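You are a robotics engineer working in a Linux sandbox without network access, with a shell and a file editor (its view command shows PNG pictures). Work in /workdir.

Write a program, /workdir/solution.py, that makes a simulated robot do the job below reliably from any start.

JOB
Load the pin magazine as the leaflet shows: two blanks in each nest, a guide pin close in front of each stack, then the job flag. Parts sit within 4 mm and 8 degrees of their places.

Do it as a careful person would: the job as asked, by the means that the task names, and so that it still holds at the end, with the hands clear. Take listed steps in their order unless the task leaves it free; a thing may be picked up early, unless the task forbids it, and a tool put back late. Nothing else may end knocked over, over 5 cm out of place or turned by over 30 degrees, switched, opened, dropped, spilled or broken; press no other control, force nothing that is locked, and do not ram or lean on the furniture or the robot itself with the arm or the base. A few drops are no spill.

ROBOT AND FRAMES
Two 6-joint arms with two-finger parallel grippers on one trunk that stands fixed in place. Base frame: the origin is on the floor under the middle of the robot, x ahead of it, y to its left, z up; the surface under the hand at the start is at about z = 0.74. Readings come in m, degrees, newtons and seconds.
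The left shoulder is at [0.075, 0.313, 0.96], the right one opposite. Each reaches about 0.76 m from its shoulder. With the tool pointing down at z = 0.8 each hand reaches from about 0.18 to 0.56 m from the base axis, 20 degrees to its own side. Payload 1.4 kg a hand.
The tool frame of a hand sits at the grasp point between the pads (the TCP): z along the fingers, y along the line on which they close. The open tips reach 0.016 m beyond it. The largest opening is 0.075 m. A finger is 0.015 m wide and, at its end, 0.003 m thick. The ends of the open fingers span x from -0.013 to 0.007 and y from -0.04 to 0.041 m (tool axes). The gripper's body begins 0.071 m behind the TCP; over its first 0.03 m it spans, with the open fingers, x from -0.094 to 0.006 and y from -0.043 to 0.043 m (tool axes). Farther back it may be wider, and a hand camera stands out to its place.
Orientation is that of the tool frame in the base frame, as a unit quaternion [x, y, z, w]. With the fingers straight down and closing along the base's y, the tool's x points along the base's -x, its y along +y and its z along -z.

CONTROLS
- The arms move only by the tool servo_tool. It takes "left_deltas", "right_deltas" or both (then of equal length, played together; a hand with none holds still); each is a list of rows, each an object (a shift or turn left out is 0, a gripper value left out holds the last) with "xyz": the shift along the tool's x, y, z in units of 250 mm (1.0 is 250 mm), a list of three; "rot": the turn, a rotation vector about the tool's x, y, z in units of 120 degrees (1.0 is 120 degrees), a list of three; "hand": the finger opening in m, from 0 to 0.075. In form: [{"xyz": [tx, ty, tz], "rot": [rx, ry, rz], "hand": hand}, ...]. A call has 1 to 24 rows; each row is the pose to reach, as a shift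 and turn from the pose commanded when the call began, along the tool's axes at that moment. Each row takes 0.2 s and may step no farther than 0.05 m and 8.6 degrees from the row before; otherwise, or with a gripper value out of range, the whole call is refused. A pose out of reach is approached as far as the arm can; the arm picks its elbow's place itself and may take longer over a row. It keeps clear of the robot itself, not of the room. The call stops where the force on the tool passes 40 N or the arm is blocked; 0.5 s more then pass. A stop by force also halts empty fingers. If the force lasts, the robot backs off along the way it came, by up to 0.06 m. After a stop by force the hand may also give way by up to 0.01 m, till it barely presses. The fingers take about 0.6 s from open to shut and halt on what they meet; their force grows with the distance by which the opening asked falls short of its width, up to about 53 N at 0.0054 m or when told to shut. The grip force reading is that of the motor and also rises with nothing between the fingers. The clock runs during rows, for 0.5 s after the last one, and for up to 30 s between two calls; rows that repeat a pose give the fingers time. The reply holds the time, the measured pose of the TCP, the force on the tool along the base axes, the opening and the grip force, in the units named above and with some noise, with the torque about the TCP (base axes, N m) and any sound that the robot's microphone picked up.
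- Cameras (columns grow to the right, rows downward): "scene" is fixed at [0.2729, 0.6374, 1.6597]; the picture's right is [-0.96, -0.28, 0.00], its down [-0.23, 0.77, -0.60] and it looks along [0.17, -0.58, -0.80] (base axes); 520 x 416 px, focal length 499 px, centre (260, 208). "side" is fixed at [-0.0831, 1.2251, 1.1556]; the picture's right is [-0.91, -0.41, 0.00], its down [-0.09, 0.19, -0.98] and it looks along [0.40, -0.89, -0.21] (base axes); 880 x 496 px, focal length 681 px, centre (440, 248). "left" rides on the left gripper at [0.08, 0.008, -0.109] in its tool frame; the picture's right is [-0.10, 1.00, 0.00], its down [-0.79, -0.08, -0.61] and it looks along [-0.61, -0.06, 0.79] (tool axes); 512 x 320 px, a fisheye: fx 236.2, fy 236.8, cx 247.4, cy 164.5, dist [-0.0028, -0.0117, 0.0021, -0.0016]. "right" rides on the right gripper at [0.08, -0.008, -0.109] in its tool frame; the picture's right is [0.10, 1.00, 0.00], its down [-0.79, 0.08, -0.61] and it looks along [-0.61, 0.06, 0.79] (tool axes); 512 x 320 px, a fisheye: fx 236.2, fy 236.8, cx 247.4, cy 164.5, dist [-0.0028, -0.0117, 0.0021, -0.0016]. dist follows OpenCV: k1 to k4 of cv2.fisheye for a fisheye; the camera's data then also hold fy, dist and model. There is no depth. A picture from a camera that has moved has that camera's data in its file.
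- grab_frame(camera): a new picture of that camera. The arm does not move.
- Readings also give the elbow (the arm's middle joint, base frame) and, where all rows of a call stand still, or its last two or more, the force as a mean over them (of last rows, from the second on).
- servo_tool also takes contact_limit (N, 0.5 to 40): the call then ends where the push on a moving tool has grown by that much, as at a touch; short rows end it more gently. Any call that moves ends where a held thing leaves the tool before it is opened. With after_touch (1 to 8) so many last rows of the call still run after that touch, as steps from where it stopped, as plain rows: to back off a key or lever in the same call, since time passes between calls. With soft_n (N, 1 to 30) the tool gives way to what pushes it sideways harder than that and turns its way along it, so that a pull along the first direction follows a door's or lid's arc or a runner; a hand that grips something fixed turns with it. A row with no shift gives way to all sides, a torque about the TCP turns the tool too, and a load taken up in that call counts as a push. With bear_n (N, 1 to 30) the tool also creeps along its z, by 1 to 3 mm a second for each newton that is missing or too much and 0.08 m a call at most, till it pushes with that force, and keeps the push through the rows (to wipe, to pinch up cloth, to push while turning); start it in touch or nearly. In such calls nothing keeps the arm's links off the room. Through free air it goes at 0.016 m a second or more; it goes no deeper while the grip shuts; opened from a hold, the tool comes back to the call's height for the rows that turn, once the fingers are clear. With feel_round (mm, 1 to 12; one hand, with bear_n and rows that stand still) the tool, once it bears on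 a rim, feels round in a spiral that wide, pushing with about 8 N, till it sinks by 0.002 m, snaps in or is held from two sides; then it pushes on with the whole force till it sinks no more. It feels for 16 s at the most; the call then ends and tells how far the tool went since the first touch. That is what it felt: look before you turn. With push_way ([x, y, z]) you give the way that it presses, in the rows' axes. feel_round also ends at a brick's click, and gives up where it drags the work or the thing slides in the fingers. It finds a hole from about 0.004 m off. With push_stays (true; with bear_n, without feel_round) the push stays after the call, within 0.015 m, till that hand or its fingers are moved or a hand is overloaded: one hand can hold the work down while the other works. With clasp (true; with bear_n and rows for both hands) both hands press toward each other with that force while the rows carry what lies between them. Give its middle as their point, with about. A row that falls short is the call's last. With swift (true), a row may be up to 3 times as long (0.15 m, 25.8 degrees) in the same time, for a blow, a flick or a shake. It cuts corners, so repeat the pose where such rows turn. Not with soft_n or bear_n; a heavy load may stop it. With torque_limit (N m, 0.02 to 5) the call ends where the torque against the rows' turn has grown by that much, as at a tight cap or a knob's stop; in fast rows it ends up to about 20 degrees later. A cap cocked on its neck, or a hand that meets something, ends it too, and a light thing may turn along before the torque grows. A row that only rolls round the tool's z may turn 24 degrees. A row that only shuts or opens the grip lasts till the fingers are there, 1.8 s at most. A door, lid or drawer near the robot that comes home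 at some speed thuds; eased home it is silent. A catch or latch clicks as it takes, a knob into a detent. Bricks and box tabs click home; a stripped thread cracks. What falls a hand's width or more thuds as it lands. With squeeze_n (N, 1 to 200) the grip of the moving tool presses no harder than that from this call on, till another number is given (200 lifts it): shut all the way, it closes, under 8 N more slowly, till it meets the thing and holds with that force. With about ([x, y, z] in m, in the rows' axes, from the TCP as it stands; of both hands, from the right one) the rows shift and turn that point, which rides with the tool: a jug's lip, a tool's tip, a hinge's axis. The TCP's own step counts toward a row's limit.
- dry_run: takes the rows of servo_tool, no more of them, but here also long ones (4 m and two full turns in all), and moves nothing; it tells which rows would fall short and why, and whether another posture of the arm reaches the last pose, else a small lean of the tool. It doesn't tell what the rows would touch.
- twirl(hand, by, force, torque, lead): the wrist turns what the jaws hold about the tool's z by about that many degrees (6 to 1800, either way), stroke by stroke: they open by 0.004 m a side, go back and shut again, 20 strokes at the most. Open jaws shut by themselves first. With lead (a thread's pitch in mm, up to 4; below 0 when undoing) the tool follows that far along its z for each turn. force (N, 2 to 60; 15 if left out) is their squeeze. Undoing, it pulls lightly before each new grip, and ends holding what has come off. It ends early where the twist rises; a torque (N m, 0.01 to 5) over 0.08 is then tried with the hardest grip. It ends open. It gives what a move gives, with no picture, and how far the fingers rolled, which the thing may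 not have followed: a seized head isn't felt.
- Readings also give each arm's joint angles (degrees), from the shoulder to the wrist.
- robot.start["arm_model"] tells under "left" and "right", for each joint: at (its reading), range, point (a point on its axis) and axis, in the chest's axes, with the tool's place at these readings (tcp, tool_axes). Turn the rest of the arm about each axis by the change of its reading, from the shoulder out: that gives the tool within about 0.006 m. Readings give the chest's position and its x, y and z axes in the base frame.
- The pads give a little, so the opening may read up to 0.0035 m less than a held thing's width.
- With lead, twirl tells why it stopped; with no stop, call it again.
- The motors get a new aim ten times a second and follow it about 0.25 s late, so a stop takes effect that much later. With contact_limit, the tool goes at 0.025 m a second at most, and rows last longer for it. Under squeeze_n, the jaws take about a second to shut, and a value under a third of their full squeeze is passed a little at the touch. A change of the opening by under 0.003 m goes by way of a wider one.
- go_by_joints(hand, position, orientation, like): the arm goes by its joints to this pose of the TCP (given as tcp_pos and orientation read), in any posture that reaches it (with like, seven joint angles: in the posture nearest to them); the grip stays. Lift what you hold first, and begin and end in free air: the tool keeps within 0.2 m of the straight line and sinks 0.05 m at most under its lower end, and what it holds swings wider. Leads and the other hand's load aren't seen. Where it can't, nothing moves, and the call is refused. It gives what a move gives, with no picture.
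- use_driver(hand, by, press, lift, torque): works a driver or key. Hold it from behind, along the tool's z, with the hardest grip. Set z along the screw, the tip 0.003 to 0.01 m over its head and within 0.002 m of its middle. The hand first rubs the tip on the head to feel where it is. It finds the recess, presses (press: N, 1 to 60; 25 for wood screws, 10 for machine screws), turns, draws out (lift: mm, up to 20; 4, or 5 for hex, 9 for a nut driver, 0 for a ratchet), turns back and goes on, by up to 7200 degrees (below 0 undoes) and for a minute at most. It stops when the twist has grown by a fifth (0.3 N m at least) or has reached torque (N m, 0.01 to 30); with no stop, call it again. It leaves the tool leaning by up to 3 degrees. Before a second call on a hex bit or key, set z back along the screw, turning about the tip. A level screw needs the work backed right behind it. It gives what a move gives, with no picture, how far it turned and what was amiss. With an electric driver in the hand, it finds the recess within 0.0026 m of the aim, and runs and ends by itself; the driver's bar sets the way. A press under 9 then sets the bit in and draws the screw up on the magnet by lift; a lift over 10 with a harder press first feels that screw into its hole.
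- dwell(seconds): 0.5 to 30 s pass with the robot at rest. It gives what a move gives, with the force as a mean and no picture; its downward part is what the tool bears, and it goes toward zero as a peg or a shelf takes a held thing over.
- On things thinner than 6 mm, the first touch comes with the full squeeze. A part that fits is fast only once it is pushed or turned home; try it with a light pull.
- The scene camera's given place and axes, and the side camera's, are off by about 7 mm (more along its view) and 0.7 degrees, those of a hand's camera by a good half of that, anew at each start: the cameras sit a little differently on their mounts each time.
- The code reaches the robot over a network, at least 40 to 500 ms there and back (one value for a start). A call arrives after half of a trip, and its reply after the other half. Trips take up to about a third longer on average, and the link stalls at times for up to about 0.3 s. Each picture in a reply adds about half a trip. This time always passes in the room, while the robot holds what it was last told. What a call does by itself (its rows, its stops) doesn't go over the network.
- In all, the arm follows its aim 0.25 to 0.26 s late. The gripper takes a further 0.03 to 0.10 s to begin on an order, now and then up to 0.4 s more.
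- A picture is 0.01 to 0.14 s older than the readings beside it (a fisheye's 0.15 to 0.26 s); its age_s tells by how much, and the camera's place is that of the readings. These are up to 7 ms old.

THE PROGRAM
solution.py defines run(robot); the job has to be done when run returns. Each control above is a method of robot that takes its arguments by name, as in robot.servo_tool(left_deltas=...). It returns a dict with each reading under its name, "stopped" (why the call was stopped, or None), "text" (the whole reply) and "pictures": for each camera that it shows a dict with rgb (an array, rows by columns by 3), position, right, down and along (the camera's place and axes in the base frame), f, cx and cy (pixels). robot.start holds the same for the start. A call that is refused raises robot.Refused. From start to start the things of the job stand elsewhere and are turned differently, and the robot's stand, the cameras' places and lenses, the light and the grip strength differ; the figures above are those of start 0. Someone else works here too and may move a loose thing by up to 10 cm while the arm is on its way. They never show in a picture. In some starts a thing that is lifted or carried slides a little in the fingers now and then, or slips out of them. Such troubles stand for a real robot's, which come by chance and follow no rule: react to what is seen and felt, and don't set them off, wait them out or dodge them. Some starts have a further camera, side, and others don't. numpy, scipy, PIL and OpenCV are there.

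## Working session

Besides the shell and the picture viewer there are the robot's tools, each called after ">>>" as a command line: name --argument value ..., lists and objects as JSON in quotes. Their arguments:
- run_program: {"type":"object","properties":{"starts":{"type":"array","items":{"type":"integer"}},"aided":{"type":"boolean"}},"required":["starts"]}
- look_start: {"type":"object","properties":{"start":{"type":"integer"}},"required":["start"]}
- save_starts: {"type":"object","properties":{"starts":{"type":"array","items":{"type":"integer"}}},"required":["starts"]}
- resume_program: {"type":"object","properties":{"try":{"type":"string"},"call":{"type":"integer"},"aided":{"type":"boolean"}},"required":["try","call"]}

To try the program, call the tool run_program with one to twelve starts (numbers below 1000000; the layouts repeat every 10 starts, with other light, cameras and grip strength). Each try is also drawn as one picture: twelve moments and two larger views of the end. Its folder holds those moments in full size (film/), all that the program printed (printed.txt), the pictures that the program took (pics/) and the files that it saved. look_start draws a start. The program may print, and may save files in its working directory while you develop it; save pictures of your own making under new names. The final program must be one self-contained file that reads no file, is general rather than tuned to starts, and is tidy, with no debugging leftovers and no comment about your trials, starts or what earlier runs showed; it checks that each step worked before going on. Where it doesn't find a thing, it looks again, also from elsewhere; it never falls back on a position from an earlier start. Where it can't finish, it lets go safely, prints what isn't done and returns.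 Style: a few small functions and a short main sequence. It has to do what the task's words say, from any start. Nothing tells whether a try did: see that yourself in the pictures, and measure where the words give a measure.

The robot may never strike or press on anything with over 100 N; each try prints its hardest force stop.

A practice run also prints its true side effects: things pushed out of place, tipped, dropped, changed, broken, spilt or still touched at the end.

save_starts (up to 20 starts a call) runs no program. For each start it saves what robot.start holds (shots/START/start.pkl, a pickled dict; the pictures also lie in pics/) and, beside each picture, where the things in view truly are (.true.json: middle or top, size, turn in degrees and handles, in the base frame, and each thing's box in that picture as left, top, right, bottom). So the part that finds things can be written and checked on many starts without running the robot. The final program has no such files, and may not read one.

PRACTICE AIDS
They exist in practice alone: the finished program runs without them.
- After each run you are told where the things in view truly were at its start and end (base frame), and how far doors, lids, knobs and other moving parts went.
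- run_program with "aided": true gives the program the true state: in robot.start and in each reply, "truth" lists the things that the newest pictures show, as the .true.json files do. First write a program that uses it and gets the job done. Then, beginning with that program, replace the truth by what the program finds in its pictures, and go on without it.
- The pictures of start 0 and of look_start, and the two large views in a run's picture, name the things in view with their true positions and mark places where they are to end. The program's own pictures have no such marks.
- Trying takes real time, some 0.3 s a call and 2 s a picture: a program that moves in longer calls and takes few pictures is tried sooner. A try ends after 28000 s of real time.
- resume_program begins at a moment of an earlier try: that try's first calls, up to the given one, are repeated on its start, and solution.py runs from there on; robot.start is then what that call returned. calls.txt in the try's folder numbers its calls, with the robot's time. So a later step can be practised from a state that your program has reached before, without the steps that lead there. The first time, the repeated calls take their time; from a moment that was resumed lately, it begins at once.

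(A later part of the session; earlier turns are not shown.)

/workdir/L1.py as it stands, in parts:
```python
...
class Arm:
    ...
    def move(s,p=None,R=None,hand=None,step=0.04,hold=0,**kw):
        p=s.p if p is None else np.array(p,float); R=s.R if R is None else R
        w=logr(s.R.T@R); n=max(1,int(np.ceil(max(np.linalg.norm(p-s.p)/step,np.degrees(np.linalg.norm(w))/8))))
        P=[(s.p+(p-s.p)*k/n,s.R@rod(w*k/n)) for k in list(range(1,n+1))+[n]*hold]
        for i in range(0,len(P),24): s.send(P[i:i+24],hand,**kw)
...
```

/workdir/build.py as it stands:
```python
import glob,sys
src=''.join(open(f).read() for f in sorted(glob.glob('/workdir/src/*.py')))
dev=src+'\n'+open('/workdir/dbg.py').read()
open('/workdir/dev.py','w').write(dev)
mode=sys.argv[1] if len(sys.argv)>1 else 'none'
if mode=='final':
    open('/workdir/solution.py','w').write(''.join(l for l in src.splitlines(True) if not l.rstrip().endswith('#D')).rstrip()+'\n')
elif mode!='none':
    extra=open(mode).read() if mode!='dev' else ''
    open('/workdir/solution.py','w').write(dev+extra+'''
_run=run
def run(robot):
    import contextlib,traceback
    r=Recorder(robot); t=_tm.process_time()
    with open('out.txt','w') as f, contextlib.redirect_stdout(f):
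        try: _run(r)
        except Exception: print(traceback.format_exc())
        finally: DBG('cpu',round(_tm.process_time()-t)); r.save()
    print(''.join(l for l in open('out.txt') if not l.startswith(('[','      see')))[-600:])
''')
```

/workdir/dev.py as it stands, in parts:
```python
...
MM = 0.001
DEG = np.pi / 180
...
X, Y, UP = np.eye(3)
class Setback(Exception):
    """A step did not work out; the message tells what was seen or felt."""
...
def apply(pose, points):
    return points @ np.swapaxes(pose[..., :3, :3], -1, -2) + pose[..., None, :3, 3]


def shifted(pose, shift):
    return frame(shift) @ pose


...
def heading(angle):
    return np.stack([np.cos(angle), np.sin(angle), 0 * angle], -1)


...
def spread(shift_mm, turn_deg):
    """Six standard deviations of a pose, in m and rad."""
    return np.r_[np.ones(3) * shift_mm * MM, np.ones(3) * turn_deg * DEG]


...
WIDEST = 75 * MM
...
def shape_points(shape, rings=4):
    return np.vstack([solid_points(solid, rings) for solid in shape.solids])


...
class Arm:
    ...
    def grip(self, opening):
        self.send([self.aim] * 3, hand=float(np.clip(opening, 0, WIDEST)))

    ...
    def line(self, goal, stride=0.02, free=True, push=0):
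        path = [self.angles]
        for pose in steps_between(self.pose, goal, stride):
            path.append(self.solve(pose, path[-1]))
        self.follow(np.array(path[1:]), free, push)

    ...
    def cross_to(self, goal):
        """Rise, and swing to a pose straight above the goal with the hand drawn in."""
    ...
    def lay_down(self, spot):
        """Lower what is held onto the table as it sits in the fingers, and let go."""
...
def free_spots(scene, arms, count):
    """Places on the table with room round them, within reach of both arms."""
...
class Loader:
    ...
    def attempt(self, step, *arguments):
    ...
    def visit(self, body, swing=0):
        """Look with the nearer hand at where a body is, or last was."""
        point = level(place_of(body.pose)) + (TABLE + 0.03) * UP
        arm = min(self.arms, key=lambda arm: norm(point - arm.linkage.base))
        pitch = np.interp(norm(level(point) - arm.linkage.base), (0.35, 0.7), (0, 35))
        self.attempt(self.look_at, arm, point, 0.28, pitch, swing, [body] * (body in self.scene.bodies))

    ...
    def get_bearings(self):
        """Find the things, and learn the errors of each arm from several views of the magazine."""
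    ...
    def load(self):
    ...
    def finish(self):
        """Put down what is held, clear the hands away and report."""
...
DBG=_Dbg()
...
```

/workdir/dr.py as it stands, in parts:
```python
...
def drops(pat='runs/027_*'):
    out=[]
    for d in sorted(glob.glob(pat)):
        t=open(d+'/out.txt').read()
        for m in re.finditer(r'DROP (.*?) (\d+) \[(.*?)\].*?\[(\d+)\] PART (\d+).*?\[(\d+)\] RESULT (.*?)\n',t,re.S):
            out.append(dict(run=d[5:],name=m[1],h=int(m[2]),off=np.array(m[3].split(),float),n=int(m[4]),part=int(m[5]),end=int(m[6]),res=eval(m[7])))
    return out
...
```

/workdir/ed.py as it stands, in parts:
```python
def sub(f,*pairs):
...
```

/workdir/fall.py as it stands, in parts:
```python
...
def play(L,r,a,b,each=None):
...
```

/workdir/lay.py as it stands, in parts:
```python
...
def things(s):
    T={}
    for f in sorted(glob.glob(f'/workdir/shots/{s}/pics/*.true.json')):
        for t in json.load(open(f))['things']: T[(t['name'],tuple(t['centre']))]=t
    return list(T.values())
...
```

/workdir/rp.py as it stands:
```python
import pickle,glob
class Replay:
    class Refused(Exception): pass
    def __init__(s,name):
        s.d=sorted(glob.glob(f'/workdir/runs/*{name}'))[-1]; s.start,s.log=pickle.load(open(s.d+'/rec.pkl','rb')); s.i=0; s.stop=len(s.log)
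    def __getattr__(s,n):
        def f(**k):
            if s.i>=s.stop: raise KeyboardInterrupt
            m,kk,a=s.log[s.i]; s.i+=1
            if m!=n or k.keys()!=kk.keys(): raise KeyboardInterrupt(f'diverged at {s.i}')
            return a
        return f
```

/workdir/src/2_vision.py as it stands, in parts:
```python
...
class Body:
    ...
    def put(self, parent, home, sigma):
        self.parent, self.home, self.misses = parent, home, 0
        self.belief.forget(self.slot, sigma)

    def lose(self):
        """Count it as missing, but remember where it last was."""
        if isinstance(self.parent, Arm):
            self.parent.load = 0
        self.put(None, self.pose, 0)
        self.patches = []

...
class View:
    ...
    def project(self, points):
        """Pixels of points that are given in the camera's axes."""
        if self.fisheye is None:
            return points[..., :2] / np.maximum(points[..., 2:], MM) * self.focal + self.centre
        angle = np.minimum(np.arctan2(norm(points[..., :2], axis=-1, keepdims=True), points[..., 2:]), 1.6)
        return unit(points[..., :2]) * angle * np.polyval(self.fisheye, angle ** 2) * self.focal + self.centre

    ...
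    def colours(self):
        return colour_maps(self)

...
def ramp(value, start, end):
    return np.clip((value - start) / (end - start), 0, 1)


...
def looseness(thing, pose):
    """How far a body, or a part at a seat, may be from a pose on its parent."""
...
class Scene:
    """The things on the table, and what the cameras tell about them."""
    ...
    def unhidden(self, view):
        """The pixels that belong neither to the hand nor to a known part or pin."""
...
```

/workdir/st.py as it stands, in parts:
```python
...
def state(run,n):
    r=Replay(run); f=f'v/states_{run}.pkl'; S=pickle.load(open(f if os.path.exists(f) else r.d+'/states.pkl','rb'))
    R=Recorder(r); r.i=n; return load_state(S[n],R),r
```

```bash
cd /workdir && export OMP_NUM_THREADS=1 OPENBLAS_NUM_THREADS=1 && cat ed.py dr.py st.py && python - <<'E'
from ed import sub
sub(2,"""                part.put(self.table, pose, looseness(part, pose))
                return""","""                part.put(self.table, pose, spread((2, 2, 1), 2))
                return""")
E
python build.py dev && python - <<'E'
from dr import drops
for x in drops(): print(f"{x['run'][-2:]}:{x['n']}",x['name'][:2],{k:v for k,v in x.items() if k not in('run','n','name')})
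E
```

```text
def sub(f,*pairs):
    import glob
    p=glob.glob(f'/workdir/src/{f}_*.py')[0] if isinstance(f,int) else f
    s=open(p).read()
    for a,b in zip(pairs[::2],pairs[1::2]):
        if isinstance(a,tuple):
            assert s.count(a[0])==1,(a[0],s.count(a[0])); i=s.index(a[0]); j=s.index(a[1],i+1) if a[1] else len(s); s=s[:i]+b+s[j:]
        else:
            assert s.count(a)==1,(a,s.count(a)); s=s.replace(a,b)
    open(p,'w').write(s)
import glob,re,pickle,numpy as np
def drops(pat='runs/027_*'):
    out=[]
    for d in sorted(glob.glob(pat)):
        t=open(d+'/out.txt').read()
        for m in re.finditer(r'DROP (.*?) (\d+) \[(.*?)\].*?\[(\d+)\] PART (\d+).*?\[(\d+)\] RESULT (.*?)\n',t,re.S):
            out.append(dict(run=d[5:],name=m[1],h=int(m[2]),off=np.array(m[3].split(),float),n=int(m[4]),part=int(m[5]),end=int(m[6]),res=eval(m[7])))
    return out
if __name__=='__main__':
    import cv2
    seen=set(); ims=[]; cache={}
    for x in drops():
        odd=[r for r in x['res'] if 6<r[2]<174 and (x['run'],tuple(np.round(r[1],2))) not in seen]
        for r in odd: seen.add((x['run'],tuple(np.round(r[1],2))))
        if odd:
            print(x['run'][-2:],x['n'],x['name'],x['h'],x['off'],odd)
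            if x['run'] not in cache: cache={x['run']:pickle.load(open(f"runs/{x['run']}/rec.pkl",'rb'))[1]}
            log=cache[x['run']]; i=[i for i in range(x['n'],x['end']) if log[i][0]=='grab_frame'][0]
            im=list(log[i][2]['pictures'].values())[0]['rgb'][::-1,::-1][64:,64:448].copy(); cv2.putText(im,f"{x['run'][-2:]}:{i+1}",(5,25),0,.8,(255,0,0),2); ims.append(im)
    ims+=[ims[0]*0]*(-len(ims)%4)
    cv2.imwrite('v/a.png',np.vstack([np.hstack(ims[i:i+4]) for i in range(0,len(ims),4)])[:,:,::-1])
from dev import *
from rp import Replay
import sys,pickle,os
np.set_printoptions(precision=2,suppress=True,linewidth=200)
def state(run,n):
    r=Replay(run); f=f'v/states_{run}.pkl'; S=pickle.load(open(f if os.path.exists(f) else r.d+'/states.pkl','rb'))
    R=Recorder(r); r.i=n; return load_state(S[n],R),r
33:45 jo {'h': 55, 'off': array([-1.1,  1.2]), 'part': 14, 'end': 52, 'res': [('jo', [0.53, 0.442, 0.781], 0)]}
33:65 gu {'h': 51, 'off': array([ 1.6, -0.6]), 'part': 13, 'end': 71, 'res': [('gu', [0.5, 0.541, 0.792], 0), ('gu', [0.49, 0.497, 0.792], 0), ('gu', [0.481, 0.453, 0.792], 0), ('gu', [0.548, 0.53, 0.792], 0)]}
33:83 gu {'h': 78, 'off': array([-2.2,  1.2]), 'part': 12, 'end': 89, 'res': [('gu', [0.5, 0.541, 0.792], 0), ('gu', [0.49, 0.497, 0.792], 0), ('gu', [0.522, 0.466, 0.772], 90), ('gu', [0.548, 0.53, 0.792], 0)]}
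33:101 gu {'h': 40, 'off': array([0.9, 2.6]), 'part': 11, 'end': 108, 'res': [('gu', [0.5, 0.541, 0.792], 0), ('gu', [0.491, 0.497, 0.792], 0), ('gu', [0.522, 0.466, 0.772], 90), ('gu', [0.548, 0.53, 0.792], 0)]}
33:120 gu {'h': 45, 'off': array([ 0.3, -1.1]), 'part': 10, 'end': 127, 'res': [('gu', [0.5, 0.541, 0.792], 0), ('gu', [0.491, 0.497, 0.792], 0), ('gu', [0.522, 0.466, 0.772], 90), ('gu', [0.548, 0.53, 0.792], 0)]}
33:143 sm {'h': 54, 'off': array([-1.2,  5.6]), 'part': 5, 'end': 150, 'res': [('sm', [0.408, -0.092, 0.756], 0)]}
33:164 sm {'h': 76, 'off': array([-3. , -0.4]), 'part': 7, 'end': 171, 'res': [('sm', [0.719, -0.105, 0.756], 0), ('sm', [0.634, -0.063, 0.756], 0)]}
35:42 jo {'h': 55, 'off': array([-6.2, -1.2]), 'part': 14, 'end': 49, 'res': [('jo', [0.614, 0.377, 0.759], 113)]}
35:61 gu {'h': 45, 'off': array([-1.6,  1.4]), 'part': 10, 'end': 67, 'res': [('gu', [0.494, 0.419, 0.792], 0), ('gu', [0.507, 0.377, 0.792], 0), ('gu', [0.52, 0.334, 0.792], 0), ('gu', [0.541, 0.434, 0.792], 0)]}
35:86 gu {'h': 77, 'off': array([1.8, 1.4]), 'part': 13, 'end': 92, 'res': [('gu', [0.494, 0.419, 0.792], 0), ('gu', [0.507, 0.377, 0.792], 0), ('gu', [0.52, 0.334, 0.792], 0), ('gu', [0.541, 0.434, 0.792], 0)]}
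35:106 gu {'h': 73, 'off': array([2.2, 1.8]), 'part': 12, 'end': 112, 'res': [('gu', [0.494, 0.419, 0.792], 0), ('gu', [0.507, 0.377, 0.792], 0), ('gu', [0.519, 0.333, 0.792], 0), ('gu', [0.541, 0.434, 0.792], 0)]}
35:125 gu {'h': 45, 'off': array([-2.2,  2. ]), 'part': 11, 'end': 131, 'res': [('gu', [0.494, 0.419, 0.792], 0), ('gu', [0.548, 0.36, 0.772], 90), ('gu', [0.519, 0.333, 0.792], 0), ('gu', [0.541, 0.434, 0.792], 0)]}
35:146 sm {'h': 84, 'off': array([1. , 0.2]), 'part': 7, 'end': 153, 'res': [('sm', [0.439, -0.232, 0.756], 0), ('sm', [0.681, -0.097, 0.756], 0), ('sm', [0.543, -0.277, 0.756], 0), ('sm', [0.403, -0.301, 0.756], 0)]}
35:166 sm {'h': 42, 'off': array([2.6, 0.8]), 'part': 5, 'end': 173, 'res': [('sm', [0.44, -0.231, 0.756], 0), ('sm', [0.543, -0.277, 0.756], 0), ('sm', [0.403, -0.301, 0.756], 0)]}
35:187 sm {'h': 55, 'off': array([ 0.5, -0.7]), 'part': 3, 'end': 194, 'res': [('sm', [0.44, -0.231, 0.756], 0), ('sm', [0.543, -0.277, 0.756], 0), ('sm', [0.388, -0.322, 0.756], 0)]}
37:40 jo {'h': 69, 'off': array([-0.2,  3. ]), 'part': 14, 'end': 47, 'res': [('jo', [0.558, 0.374, 0.76], 114)]}
37:60 gu {'h': 47, 'off': array([-3.4,  0.9]), 'part': 12, 'end': 66, 'res': [('gu', [0.504, 0.473, 0.792], 0), ('gu', [0.482, 0.434, 0.792], 0), ('gu', [0.505, 0.396, 0.772], 90), ('gu', [0.548, 0.449, 0.792], 0)]}
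37:79 gu {'h': 62, 'off': array([ 0.4, -0.5]), 'part': 11, 'end': 85, 'res': [('gu', [0.504, 0.473, 0.792], 0), ('gu', [0.482, 0.434, 0.792], 0), ('gu', [0.505, 0.396, 0.772], 90), ('gu', [0.548, 0.449, 0.792], 0)]}
37:97 gu {'h': 81, 'off': array([-2.6,  0. ]), 'part': 10, 'end': 103, 'res': [('gu', [0.557, 0.576, 0.746], 90), ('gu', [0.482, 0.434, 0.792], 0), ('gu', [0.505, 0.396, 0.772], 90), ('gu', [0.548, 0.449, 0.792], 0)]}
37:116 gu {'h': 81, 'off': array([-2.4,  5.1]), 'part': 13, 'end': 122, 'res': [('gu', [0.557, 0.576, 0.746], 90), ('gu', [0.482, 0.434, 0.792], 0), ('gu', [0.505, 0.396, 0.772], 90), ('gu', [0.583, 0.431, 0.764], 116)]}
37:135 sm {'h': 79, 'off': array([2. , 1.7]), 'part': 7, 'end': 142, 'res': [('sm', [0.462, -0.12, 0.756], 0), ('sm', [0.477, -0.276, 0.758], 90)]}
37:155 sm {'h': 58, 'off': array([1.8, 0.7]), 'part': 3, 'end': 165, 'res': [('sm', [0.462, -0.12, 0.756], 0), ('sm', [0.593, -0.01, 0.756], 0), ('sm', [0.677, -0.103, 0.756], 0)]}
37:180 sm {'h': 59, 'off': array([ 3.6, -1.2]), 'part': 5, 'end': 187, 'res': [('sm', [0.447, -0.143, 0.756], 0), ('sm', [0.593, -0.01, 0.756], 0), ('sm', [0.477, -0.276, 0.758], 90)]}
38:42 jo {'h': 53, 'off': array([-2.7, -3.4]), 'part': 14, 'end': 49, 'res': [('jo', [0.632, 0.275, 0.767], 109)]}
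38:61 gu {'h': 83, 'off': array([ 1.7, -1. ]), 'part': 13, 'end': 67, 'res': [('gu', [0.567, 0.394, 0.792], 0), ('gu', [0.558, 0.35, 0.792], 0), ('gu', [0.549, 0.306, 0.792], 0), ('gu', [0.615, 0.385, 0.792], 0)]}
38:81 gu {'h': 64, 'off': array([ 0.6, -1.6]), 'part': 10, 'end': 87, 'res': [('gu', [0.567, 0.394, 0.792], 0), ('gu', [0.558, 0.35, 0.792], 0), ('gu', [0.549, 0.306, 0.792], 0), ('gu', [0.615, 0.385, 0.792], 0)]}
38:99 gu {'h': 65, 'off': array([ 1.3, -0.5]), 'part': 12, 'end': 105, 'res': [('gu', [0.567, 0.394, 0.792], 0), ('gu', [0.558, 0.35, 0.792], 0), ('gu', [0.549, 0.306, 0.792], 0), ('gu', [0.615, 0.385, 0.792], 0)]}
38:119 gu {'h': 46, 'off': array([-1.9, -0.5]), 'part': 11, 'end': 126, 'res': [('gu', [0.567, 0.394, 0.792], 0), ('gu', [0.601, 0.354, 0.772], 90), ('gu', [0.549, 0.306, 0.792], 0), ('gu', [0.615, 0.385, 0.792], 0)]}
38:141 sm {'h': 46, 'off': array([ 3.2, -0.2]), 'part': 7, 'end': 150, 'res': [('sm', [0.495, -0.276, 0.756], 0), ('sm', [0.555, -0.257, 0.756], 0), ('sm', [0.383, -0.326, 0.756], 0)]}
38:162 sm {'h': 68, 'off': array([-0.6, -2. ]), 'part': 5, 'end': 169, 'res': [('sm', [0.471, -0.273, 0.756], 0), ('sm', [0.66, -0.243, 0.756], 0), ('sm', [0.555, -0.257, 0.756], 0), ('sm', [0.383, -0.326, 0.756], 0)]}
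38:182 sm {'h': 56, 'off': array([0.9, 1.8]), 'part': 3, 'end': 189, 'res': [('sm', [0.471, -0.273, 0.756], 0), ('sm', [0.633, -0.251, 0.756], 0), ('sm', [0.555, -0.257, 0.756], 0)]}
40:42 jo {'h': 74, 'off': array([1.9, 2.9]), 'part': 14, 'end': 48, 'res': [('jo', [0.598, 0.285, 0.765], 124)]}
40:61 gu {'h': 45, 'off': array([-1.1,  3.6]), 'part': 13, 'end': 67, 'res': [('gu', [0.578, 0.416, 0.792], 0), ('gu', [0.555, 0.377, 0.792], 0), ('gu', [0.532, 0.338, 0.792], 0), ('gu', [0.687, 0.319, 0.746], 90)]}
40:80 gu {'h': 76, 'off': array([-1.5,  0.2]), 'part': 12, 'end': 86, 'res': [('gu', [0.578, 0.416, 0.792], 0), ('gu', [0.555, 0.377, 0.792], 0), ('gu', [0.531, 0.339, 0.792], 0), ('gu', [0.687, 0.319, 0.746], 90)]}
40:99 gu {'h': 58, 'off': array([2.7, 0. ]), 'part': 11, 'end': 105, 'res': [('gu', [0.578, 0.416, 0.792], 0), ('gu', [0.555, 0.377, 0.792], 0), ('gu', [0.531, 0.339, 0.792], 0), ('gu', [0.687, 0.319, 0.746], 90)]}
40:118 gu {'h': 54, 'off': array([-3.5, -3.3]), 'part': 10, 'end': 124, 'res': [('gu', [0.588, 0.56, 0.746], 90), ('gu', [0.555, 0.377, 0.792], 0), ('gu', [0.531, 0.339, 0.792], 0), ('gu', [0.687, 0.319, 0.746], 90)]}
40:139 sm {'h': 74, 'off': array([2.2, 4.1]), 'part': 7, 'end': 146, 'res': [('sm', [0.431, -0.25, 0.756], 0), ('sm', [0.661, -0.157, 0.756], 0), ('sm', [0.501, -0.126, 0.756], 0)]}
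40:159 sm {'h': 80, 'off': array([ 1.6, -1.6]), 'part': 5, 'end': 166, 'res': [('sm', [0.638, -0.169, 0.756], 0), ('sm', [0.501, -0.126, 0.756], 0)]}
40:183 sm {'h': 70, 'off': array([-0.4, -0.2]), 'part': 9, 'end': 192, 'res': [('sm', [0.431, -0.25, 0.756], 0), ('sm', [0.501, -0.126, 0.756], 0), ('sm', [0.325, -0.191, 0.756], 0)]}
42:45 jo {'h': 65, 'off': array([-3.8,  3.5]), 'part': 14, 'end': 52, 'res': [('jo', [0.528, 0.201, 0.762], 118)]}
42:64 gu {'h': 57, 'off': array([ 0.7, -1.4]), 'part': 13, 'end': 70, 'res': [('gu', [0.426, 0.29, 0.792], 0), ('gu', [0.451, 0.252, 0.792], 0), ('gu', [0.476, 0.215, 0.792], 0), ('gu', [0.467, 0.317, 0.792], 0)]}
42:83 gu {'h': 73, 'off': array([3.5, 1.1]), 'part': 10, 'end': 89, 'res': [('gu', [0.451, 0.252, 0.792], 0), ('gu', [0.476, 0.215, 0.792], 0), ('gu', [0.467, 0.317, 0.792], 0)]}
42:102 gu {'h': 70, 'off': array([ 2.1, -1.1]), 'part': 11, 'end': 108, 'res': [('gu', [0.308, 0.111, 0.746], 90), ('gu', [0.451, 0.253, 0.792], 0), ('gu', [0.476, 0.215, 0.792], 0), ('gu', [0.467, 0.317, 0.792], 0)]}
42:122 gu {'h': 67, 'off': array([ 1.4, -1.5]), 'part': 12, 'end': 128, 'res': [('gu', [0.308, 0.111, 0.746], 90), ('gu', [0.451, 0.253, 0.792], 0), ('gu', [0.477, 0.216, 0.792], 0), ('gu', [0.467, 0.317, 0.792], 0)]}
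42:143 sm {'h': 55, 'off': array([-0.8, -1.7]), 'part': 5, 'end': 150, 'res': [('sm', [0.469, -0.283, 0.756], 0), ('sm', [0.551, -0.226, 0.756], 0), ('sm', [0.538, -0.425, 0.756], 0)]}
42:169 sm {'h': 47, 'off': array([-1.1, -0.6]), 'part': 3, 'end': 176, 'res': [('sm', [0.469, -0.283, 0.756], 0), ('sm', [0.7, -0.329, 0.756], 0), ('sm', [0.551, -0.226, 0.756], 0), ('sm', [0.538, -0.425, 0.756], 0)]}
42:190 sm {'h': 56, 'off': array([-2. ,  3.1]), 'part': 9, 'end': 197, 'res': [('sm', [0.469, -0.283, 0.756], 0), ('sm', [0.7, -0.329, 0.756], 0), ('sm', [0.549, -0.251, 0.756], 0), ('sm', [0.538, -0.425, 0.756], 0)]}
```

```bash
cd /workdir && export OMP_NUM_THREADS=1 OPENBLAS_NUM_THREADS=1 && cat x4.py && python - <<'E'
from ed import sub
sub(3,"""        self.cross_to(shifted(turn, point - turn[:3, :3] @ sighted))
""","""        self.cross_to(shifted(turn, point - turn[:3, :3] @ sighted))
        if not self.held and self.opening < 0.9 * WIDEST:
            self.grip(WIDEST)
""")
sub(5,"""            arm.grip(width + gap)
            raise Setback(f"the fingers shut to""","""            part.lose()
            arm.grip(width + gap)
            raise Setback(f"the fingers shut to""",
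"""        if not move:
            for part in [] if self.held else parts:
                self.visit(part)
""","""        if not move:
            self.put_aside()
            for part in parts:
                self.visit(part)
""",
"""    def parts_for(self, seat):""","""    def put_aside(self):
        for part, spot in zip(self.held, free_spots(self.scene, self.arms, 1)):
            part.parent.lay_down(spot)

    def parts_for(self, seat):""",
"""        for part, spot in zip(self.held, free_spots(self.scene, self.arms, 1)):
            self.attempt(part.parent.lay_down, spot)
""","""        self.attempt(self.put_aside)
""")
E
python build.py dev && timeout 560 python fall.py '33:83|35:42|35:125|37:40|37:60|37:97|37:116|38:42|38:119|40:42|40:61|40:118|42:45|42:83'
```

```text
_bring=Loader.bring; _dropped=set()
def bring(self, move, stand_off, hover):
    arm=move.arm; name=move.part.shape.name
    if name not in _dropped:
        _dropped.add(name)
        arm.line(shifted(arm.pose, 35 * MM * UP), 0.007)
        goal=tool_for(move, stand_off, hover)
        mid=arm.poses_at(.6*arm.angles+.4*arm.solve(goal))
        arm.cross_to(mid)
        if name=='small blank':
            arm.line(shifted(arm.pose@frame(turn=85*DEG*UP),-.03*UP))
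        DBG('DROP',name)
        r=arm.robot.servo_tool(**{f'{arm.side}_deltas':[{'hand':min(.075,arm.opening+.012)}]*3})
        arm.grip(0)
    _bring(self,move,stand_off,hover)
Loader.bring=bring
def run(robot):
    L=Loader(robot); L.get_bearings()
    L.scene.seats=[L.scene.seats[i] for i in (0,2,8,12)]
    L.load(); L.finish()
33:83 gu 2s MISS gu | v0 gu[-1  0  0] 0/0 | v1 jo[-1 -1  0] 0/0
35:42 jo 4s v1 jo[ 4  1 -1] 111/113
35:125 gu 13s v0 gu[1 1 0] 0/0 | MISS gu | v0 gu[1 0 0] 0/0 | v0 gu[1 1 0] 0/0 | MISS jo
37:40 jo 6s MISS sm | v1 jo[ 1 -1 -2] 113/114
37:60 gu 11s MISS sm | v2 gu[3 0 0] 90/90 | v1 jo[ 0 -5  4] 56/114
37:97 gu 9s MISS sm | v1 gu[2 0 0] 90/90 | v0 gu[-1  0  0] 0/0 | v1 gu[2 1 0] 90/90 | v1 jo[ 2 -1 -2] 114/114
37:116 gu 12s MISS sm | v1 gu[ 2 -1  0] 90/90 | v0 gu[-1  0  0] 0/0 | v1 gu[1 2 0] 114/116 | v1 gu[-1  2  0] 90/90 | v1 jo[ 0 -1 -1] 115/114
38:42 jo 4s v1 jo[-1  1 -1] 111/109
38:119 gu 6s v0 gu[-2  1  0] 1/0 | v1 gu[0 0 0] 90/90 | v0 gu[-2  1  0] 0/0 | v0 gu[-2  1  0] 0/0 | v1 jo[ 1  0 -3] 108/109
40:42 jo 6s v1 jo[ 4 -3 -2] 123/124
40:61 gu 4s MISS gu | v1 jo[ 2 -3 -1] 126/124
40:118 gu 6s v1 gu[5 1 0] 90/90 | v0 gu[ 2 -1  0] 0/0 | v0 gu[ 2 -1  0] 0/0 | MISS gu | v1 jo[ 2 -2 -1] 125/124
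42:45 jo 3s v1 jo[-10  -2   9] 36/118
42:83 gu 10s v2 gu[ 1 -3  0] 90/90 | v0 gu[3 1 0] 0/0 | v1 jo[-3  1  6] 47/118
```

```bash
cd /workdir && export OMP_NUM_THREADS=1 OPENBLAS_NUM_THREADS=1 && cat > t32.py <<'E'
from fall import *
x=[x for x in drops() if f"{x['run'][-2:]}:{x['n']}"==sys.argv[1]][0]
DBG.quiet=True
L,r=state(x['run'],x['n']); sc=L.scene; [setattr(b,"patches",[]) for b in sc.things]
b=sc.things[x['part']]; fits=[]
old=Scene.toppled
def top(self,shape,patches,yaw):
    f=old(self,shape,patches,yaw)
    if shape is b.shape: fits.append((f,patches)); print(len(patches),round(yaw/DEG),round(f[0],3),round(np.degrees(np.arccos(f[1][2,2]))),f[1][:3,3])
    return f
Scene.toppled=top
views=[]; os_=Scene.survey
def sv(self,v): views.append((v,inv(v.camera.pose),self.unhidden(v))); os_(self,v)
Scene.survey=sv
play(L,r,x['n'],x['end'])
ims=[]
for v,T,u in views:
    im=v.image.clip(0,255).astype(np.uint8); m=np.uint8(v.colours[b.shape.material]*u*255)[...,None].repeat(3,2)
    for p in b.patches:
        if p.view is v:
            for q in p.inside: m[q[1],q[0]]=(255,0,0)
    if b.parent:
        for q in v.project(apply(T@b.pose,shape_points(b.shape))).round().astype(int): cv2.circle(m,tuple(map(int,q)),0,(0,255,0))
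    ims.append(np.hstack([im[::-1,::-1],m[::-1,::-1]]))
cv2.imwrite('v/a.png',np.vstack(ims)[:,:,::-1])
E
python t32.py 42:45
```

```text
2 0 0.123 120 [0.51 0.24 0.78]
2 60 0.103 36 [0.51 0.18 0.74]
2 120 0.103 36 [0.51 0.18 0.74]
2 180 0.109 63 [0.53 0.23 0.74]
2 240 0.109 63 [0.53 0.23 0.74]
2 300 0.123 120 [0.51 0.24 0.78]
```

View /workdir/v/a.png

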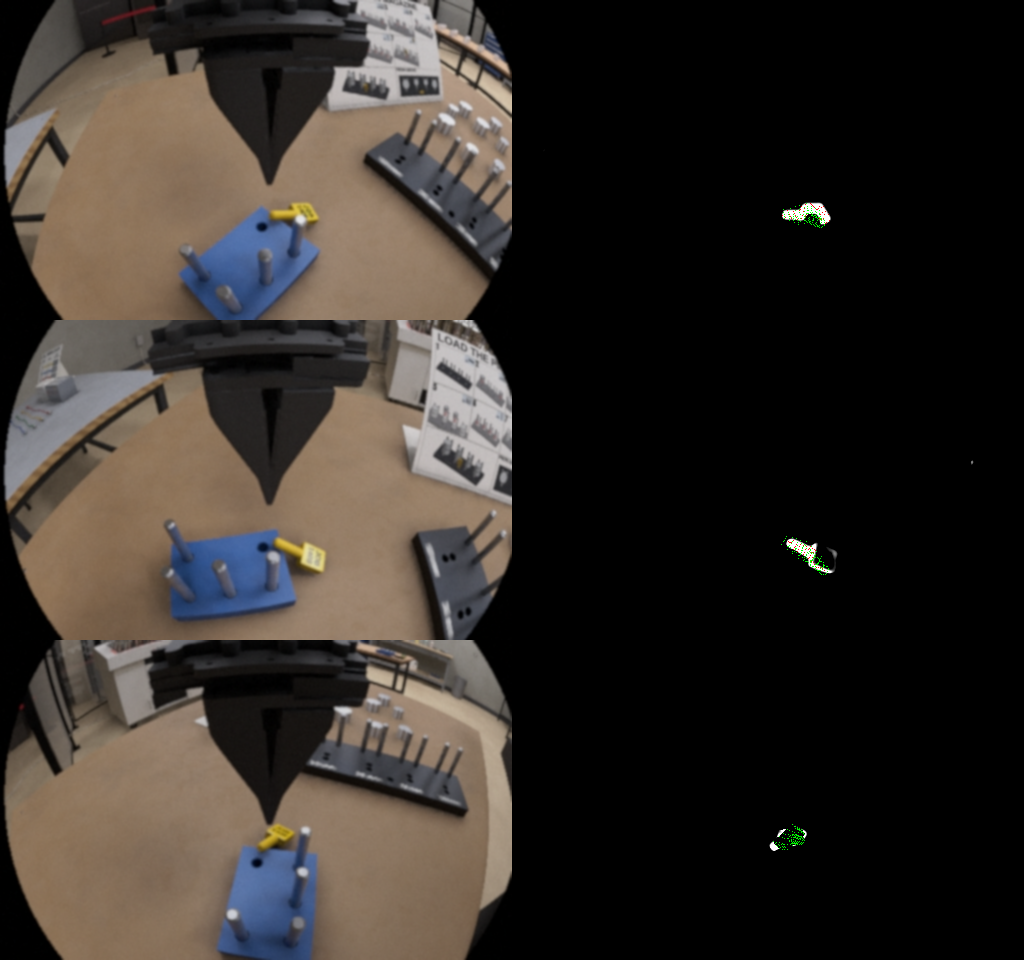

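```bash
cd /workdir && export OMP_NUM_THREADS=1 OPENBLAS_NUM_THREADS=1 && python - <<'E'
from ed import sub
sub(2,'''"yellow": ramp(green - blue, 0.2, 0.45),''','''"yellow": ramp(2 * green - red - blue, 0.12, 0.32),''')
E
python build.py dev && python t32.py 42:45 && (python t32.py 37:40 | head -8); cat ts.py
```

```text
2 0 0.052 116 [0.51 0.23 0.78]
2 60 0.08 50 [0.51 0.17 0.74]
2 120 0.082 56 [0.52 0.17 0.74]
2 180 0.052 116 [0.51 0.23 0.78]
2 240 0.052 116 [0.51 0.23 0.78]
2 300 0.049 116 [0.51 0.23 0.78]
2 0 0.055 114 [0.53 0.38 0.77]
2 60 0.055 112 [0.53 0.38 0.77]
2 120 0.067 59 [0.6  0.37 0.75]
2 180 0.068 59 [0.6  0.37 0.75]
2 240 0.071 61 [0.59 0.39 0.74]
2 300 0.055 114 [0.53 0.38 0.77]
from dev import *
import pickle,json,sys,time
class R:
    def grab_frame(s,camera): return s.start
cam=sys.argv[2] if len(sys.argv)>2 else 'scene'
DBG.keep=True; type(DBG).__call__=lambda *a:0; ims=[]
for s in eval(sys.argv[1]):
    r=R(); r.start=pickle.load(open(f'shots/{s}/start.pkl','rb')); sc=Scene(r); t0=time.time(); DBG.n=s; DBG.line=[]; DBG.cands=[]
    if cam not in sc.cameras: continue
    th=json.load(open(f'shots/{s}/pics/000_{cam}.true.json'))['things']
    v=sc.fixed_view(cam); sc.survey(v); o=[]
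    for b in sc.bodies:
        if b.shape is PIN or b.shape is FLAG: continue
        t=min(th,key=lambda t:norm(t['centre'][:2]-b.pose[:2,3])+.03*(b.shape.name not in t['name'])); e=norm(t['centre'][:2]-b.pose[:2,3])
        dy=0 if 'blank' in t['name'] else wrapped(bearing(b.pose[:3,0])-t['yaw']*DEG)/DEG
        if b.shape.name not in t['name'] or e>.045 or abs(dy)>4: o.append(f"{b.shape.name[:3]}->{t['name']} {e*1e3:.0f} {dy:.0f}")
    if o or sc.missing or len(sys.argv)>3:
        print(s,len(th),[b.shape.name[:2] for b in sc.missing],o,' '.join(x.split('/')[0] for x in DBG.line if x[:2] in('ma','ra') and '!' not in x))
        v.marks=[]
        for t in th:
            b={'pin magazine':sc.magazine,'pin rack':sc.rack}.get(t['name'])
            if b and not b.parent: b.put(sc.table,frame([*t['centre'][:2],TABLE],t['yaw']*DEG*UP),spread((2,2,0),(0,0,1)))
        for b in sc.bodies: sc.sight(v,b,.1)
        c=v.pixels(sc.magazine.pose[None,:3,3])[0]; c=np.clip(c-110,0,np.array(v.image.shape[1::-1])-220).astype(int)*3
        ims.append(cv2.putText(DBG.draw(v,3)[c[1]:c[1]+660,c[0]:c[0]+660].copy(),str(s),(5,25),0,.8,(255,0,0),2))
    DBG.views=[]
if ims: cv2.imwrite('v/a.png',np.hstack(ims[:3])[:,:,::-1])
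```

View /workdir/v/a.png

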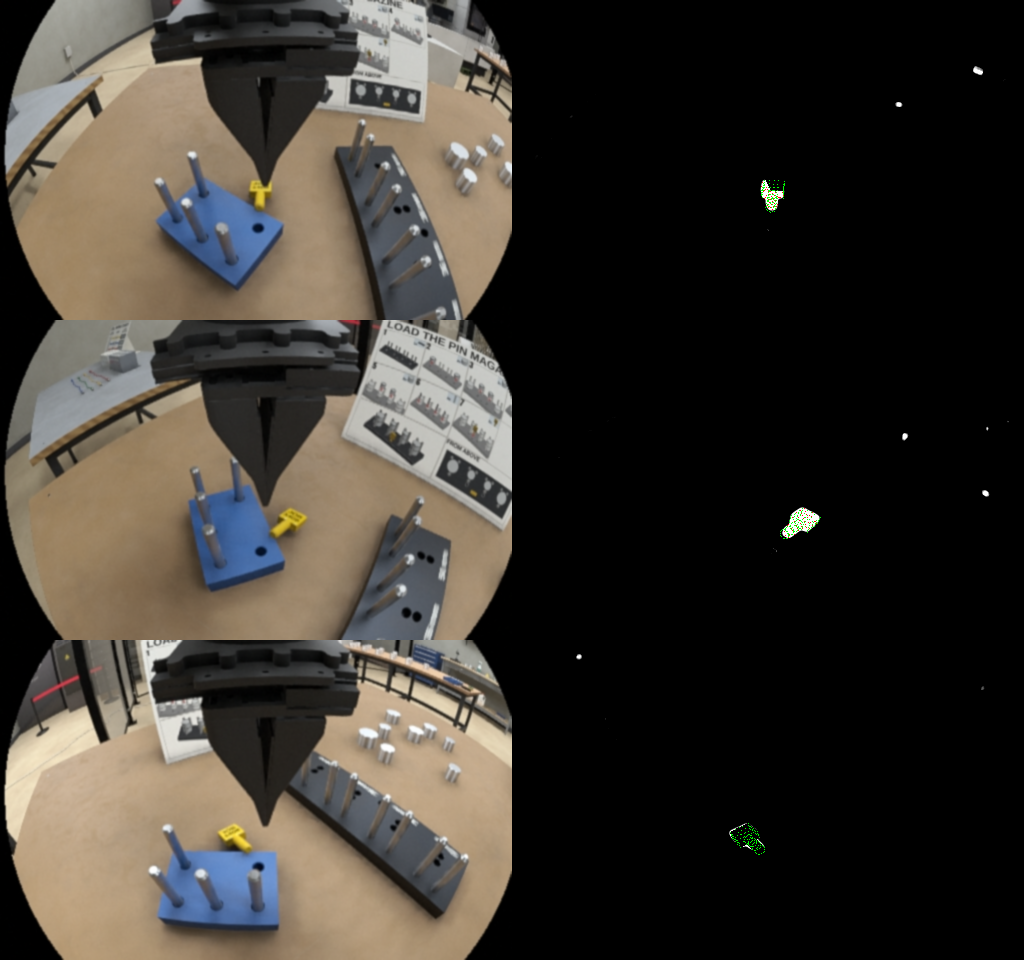

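```bash
cd /workdir && export OMP_NUM_THREADS=1 OPENBLAS_NUM_THREADS=1 && (timeout 500 python ts.py 'range(30)' scene > v/ts1.txt 2>&1 &) ; timeout 500 python ts.py 'range(30,60)' scene; sleep 5; cat v/ts1.txt
cat > x6.py <<'E'

_bring=Loader.bring; _dropped=Counter()
def bring(self, move, stand_off, hover):
    arm=move.arm; name=move.seat.name
    if not _dropped[name] and 'free' not in name:
        _dropped[name]+=1; rnd=self.scene.belief.random
        arm.line(shifted(arm.pose, 35 * MM * UP), 0.007)
        off=5*heading(np.array(rnd.uniform(0,6.3)))
        arm.line(shifted(arm.pose,(off+rnd.uniform(5,40)*UP)*MM),.007)
        DBG('DROP',name)
        arm.robot.servo_tool(**{f'{arm.side}_deltas':[{'hand':arm.opening+.004}]*3})
        arm.grip(0)
    _bring(self,move,stand_off,hover)
Loader.bring=bring
def run(robot):
    L=Loader(robot); L.get_bearings()
    L.scene.seats=[L.scene.seats[i] for i in (8,10,12)]
    L.load(); L.finish()
E
python build.py x6.py
```

```text
30 14 ['ma', 'sm', 'sm', 'sm'] ['rac->guide pin 8 -1'] ra1.00
31 15 ['sm'] [] ma0.73 ma0.73 ra0.96
32 15 ['ma'] [] ra1.00
34 15 ['ma', 'la'] [] ra0.81
35 15 ['ma', 'la'] [] ra0.89
37 15 ['sm', 'sm'] [] ma0.73 ra1.00
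38 15 ['ma'] [] ra1.00
39 15 ['ma'] [] ra1.00
40 15 ['ma'] [] ra0.98
41 15 ['ma', 'la', 'sm'] [] ra0.89
42 15 ['ma'] [] ra0.93
43 15 ['ma'] [] ra1.00
44 15 ['ma', 'la'] [] ra0.98
45 15 ['ma'] [] ra0.99
46 15 ['ma', 'sm'] [] ra0.77
47 15 ['ma'] [] ra1.00
49 15 ['ma'] [] ra1.00
50 15 ['ma'] [] ra0.92
51 15 ['ra'] [] ma0.73
52 15 ['ma'] [] ra0.98
54 15 ['ma', 'sm'] [] ra0.90
55 15 ['ma'] [] ra0.92
56 15 ['ma', 'la', 'la'] ['sma->large blank 40 0'] ra0.81
57 15 ['ma'] [] ra1.00
59 15 ['ma'] [] ra0.98
0 15 ['ma', 'sm'] [] ra1.00
1 15 ['ma'] [] ra0.94
2 15 ['ma'] [] ra0.97
3 15 ['sm', 'sm'] [] ma0.78 ra0.92
5 15 ['ma'] [] ra1.00
7 15 ['ma'] [] ra1.00
9 15 ['ma'] [] ra0.97
10 15 ['ma', 'ra'] [] 
11 15 ['ma'] [] ra0.98
12 15 ['ma'] [] ra0.99
14 15 ['ma', 'la'] [] ra0.77
15 15 ['ma', 'sm', 'sm'] [] ra0.78
16 15 ['ma'] [] ra0.99
17 15 ['ma'] [] ra1.00
18 15 ['ra'] [] ma0.92
19 15 ['ma'] [] ra0.98
20 15 ['ma', 'sm', 'la', 'sm'] [] ra1.00
21 15 ['la'] [] ma0.74 ra0.83
22 15 ['ma'] [] ra1.00
24 15 ['ma'] [] ra1.00
25 15 ['ma'] [] ra0.93
26 15 ['ma'] [] ra0.89
29 15 ['ma'] [] ra0.95
```

```bash
cd /workdir && export OMP_NUM_THREADS=1 OPENBLAS_NUM_THREADS=1 && cat build.py dbg.py; for d in runs/027_* runs/026_*; do grep -m1 -n survey $d/out.txt | cut -c1-220; done
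```

```text
import glob,sys
src=''.join(open(f).read() for f in sorted(glob.glob('/workdir/src/*.py')))
dev=src+'\n'+open('/workdir/dbg.py').read()
open('/workdir/dev.py','w').write(dev)
mode=sys.argv[1] if len(sys.argv)>1 else 'none'
if mode=='final':
    open('/workdir/solution.py','w').write(''.join(l for l in src.splitlines(True) if not l.rstrip().endswith('#D')).rstrip()+'\n')
elif mode!='none':
    extra=open(mode).read() if mode!='dev' else ''
    open('/workdir/solution.py','w').write(dev+extra+'''
_run=run
def run(robot):
    import contextlib,traceback
    r=Recorder(robot); t=_tm.process_time()
    with open('out.txt','w') as f, contextlib.redirect_stdout(f):
        try: _run(r)
        except Exception: print(traceback.format_exc())
        finally: DBG('cpu',round(_tm.process_time()-t)); r.save()
    print(''.join(l for l in open('out.txt') if not l.startswith(('[','      see')))[-600:])
''')
# ---- development harness (never part of the final file)
import pickle as _pk, time as _tm
class _Dbg:
    def __init__(s): s.views=[]; s.quiet=False; s.truth=[]; s.n=0; s.keep=False; s.line=[]; s.cands=[]; s.moves=[]; s.marks={}; s.seen=[]
    def match(s,view,body,pixels,normals,gaps,strength,misses,share,surprise,least):
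        name=body.shape.name if getattr(body,'shape',None) else 'fingers'
        ok=share>=least and surprise<=7
        s.line.append(f"{name[:2]}{'' if ok else '!'}{share:.2f}/{surprise:.1f}/{len(gaps)}")
        s.marks.setdefault(s.n,[]).append((np.float32(pixels+normals*(gaps-misses)[:,None]),(strength>.25)&(abs(misses)<1),ok))
        s.seen.append((s.n,name,inv(view.camera.pose)@body.pose@body.belief.error(body.belief.jitter),share,ok,len(gaps)))
        if s.keep:
            if not hasattr(view,'marks'): view.marks=[]; view.n=s.n; s.views.append(view)
            view.marks.append((pixels+normals*(gaps-misses)[:,None],(strength>.25)&(abs(misses)<1),ok))
    def cand(s,*a): s.cands.append(a)
    def __call__(s,*a):
        if not s.quiet:
            with np.printoptions(precision=1,suppress=True,linewidth=200):
                if s.line: print('      see',' '.join(s.line))
                print(f'[{s.n}]',*a)
        s.line=[]
    def true(s,scene,body):
        "estimate minus truth of a body's middle, in the magazine's axes (mm), and true tilt"
        T=[t for t in s.truth if t['name']==body.shape.name]; m=getattr(s,'mag',None)
        if not T or not m: return ''
        h=max(x.foot[2]+x.height for x in body.shape.solids)/2
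        rel=inv(scene.magazine.pose)@body.pose; e=apply(rel,np.array([[0,0,h]]))[0]
        B=inv(frame([*m['centre'][:2],TABLE],m['yaw']*DEG*UP)); P=apply(B,np.array([t['centre'] for t in T])); i=norm(P-e,axis=1).argmin()
        return f"est {(e*1e3).round(1)} tilt {np.degrees(np.arccos(min(1,rel[2,2]))):.1f} yaw {np.degrees(bearing(rel[:3,0])):.0f} | est-true {((e-P[i])*1e3).round(1)} true tilt {T[i]['tilt']} yaw {T[i]['yaw']-m['yaw']}"
    def draw(s,view,k=2):
        im=cv2.resize(np.uint8(255*np.clip(view.image/255,0,1)**.8),None,fx=k,fy=k,interpolation=cv2.INTER_CUBIC)
        for px,good,ok in view.marks:
            for u,g in zip(px,good):
                u=np.clip((u+.5)*k-.5,-9,9999).round().astype(int); cv2.rectangle(im,tuple(u),tuple(u+(k>1.4)),((0,255,0) if ok else (0,200,255)) if g else (255,0,0),-1)
        if view.opening is not None: im=im[::-1,::-1].copy()
        cv2.putText(im,str(view.n),(5,25),0,.8,(255,0,0),2); return im
DBG=_Dbg()
class Recorder:
    def __init__(s,r):
        s.r=r; s.start=dict(r.start); s.Refused=r.Refused; s.log=[]; s.note(r.start)
        if len(s.start.get('pictures',{}))<3:
            s.start['pictures']={}
            for c in ('left','right','scene'):
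                a=r.grab_frame(camera=c); s.note(a); s.start['pictures'].update(a['pictures'])
            for h in ('left','right'):
                a=r.go_by_joints(hand=h,position=list(s.start[h+'_tcp_pos']),orientation=list(s.start[h+'_orientation']))
    def note(s,a):
        if a.get('truth'):
            DBG.truth=a['truth']
            for t in a['truth']:
                if 'maga' in t['name']: DBG.mag=t
    def __getattr__(s,n):
        def f(**k):
            a=getattr(s.r,n)(**k); s.log.append((n,k,a)); DBG.n+=1; s.note(a)
            odd={x:y for x,y in a.items() if y and not x.startswith(('left_','right_','chest','left joints','right joints')) and x not in('text','time','truth','pictures','taken','stops so far')}
            if odd: DBG('REPLY',odd)
            return a
        return f
    def save(s):
        _pk.dump((s.start,s.log),open('rec.pkl','wb')); _pk.dump((DBG.moves,DBG.marks),open('dbg.pkl','wb')); _pk.dump(DBG.seen,open('seen.pkl','wb')); _pk.dump(DBG.states,open('states.pkl','wb'))
def _named(robot): return dict({k:v for k,v in globals().items() if isinstance(v,Shape) or isinstance(v,type) and v.__module__==Shape.__module__},robot=robot,refused=robot.Refused)
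def dump_state(L):
    import io
    ids={id(v):k for k,v in _named(L.scene.robot).items()}; f=io.BytesIO()
    class P(_pk.Pickler):
        def persistent_id(s,o): return ids.get(id(o))
    P(f).dump((L,DBG.truth,getattr(DBG,'mag',None),DBG.n)); return f.getvalue()
def load_state(data,robot):
    import io
    named=_named(robot)
    class U(_pk.Unpickler):
        def persistent_load(s,k): return named[k]
    L,DBG.truth,DBG.mag,DBG.n=U(io.BytesIO(data)).load(); return L
DBG.states={}
18:[4] survey 0
18:[4] survey 0
17:[4] survey 0
18:[4] survey 0
18:[4] survey 0
18:[5] survey 0
16:[4] survey 1
16:[5] survey 1
18:[4] survey 0
18:[5] survey 0
```

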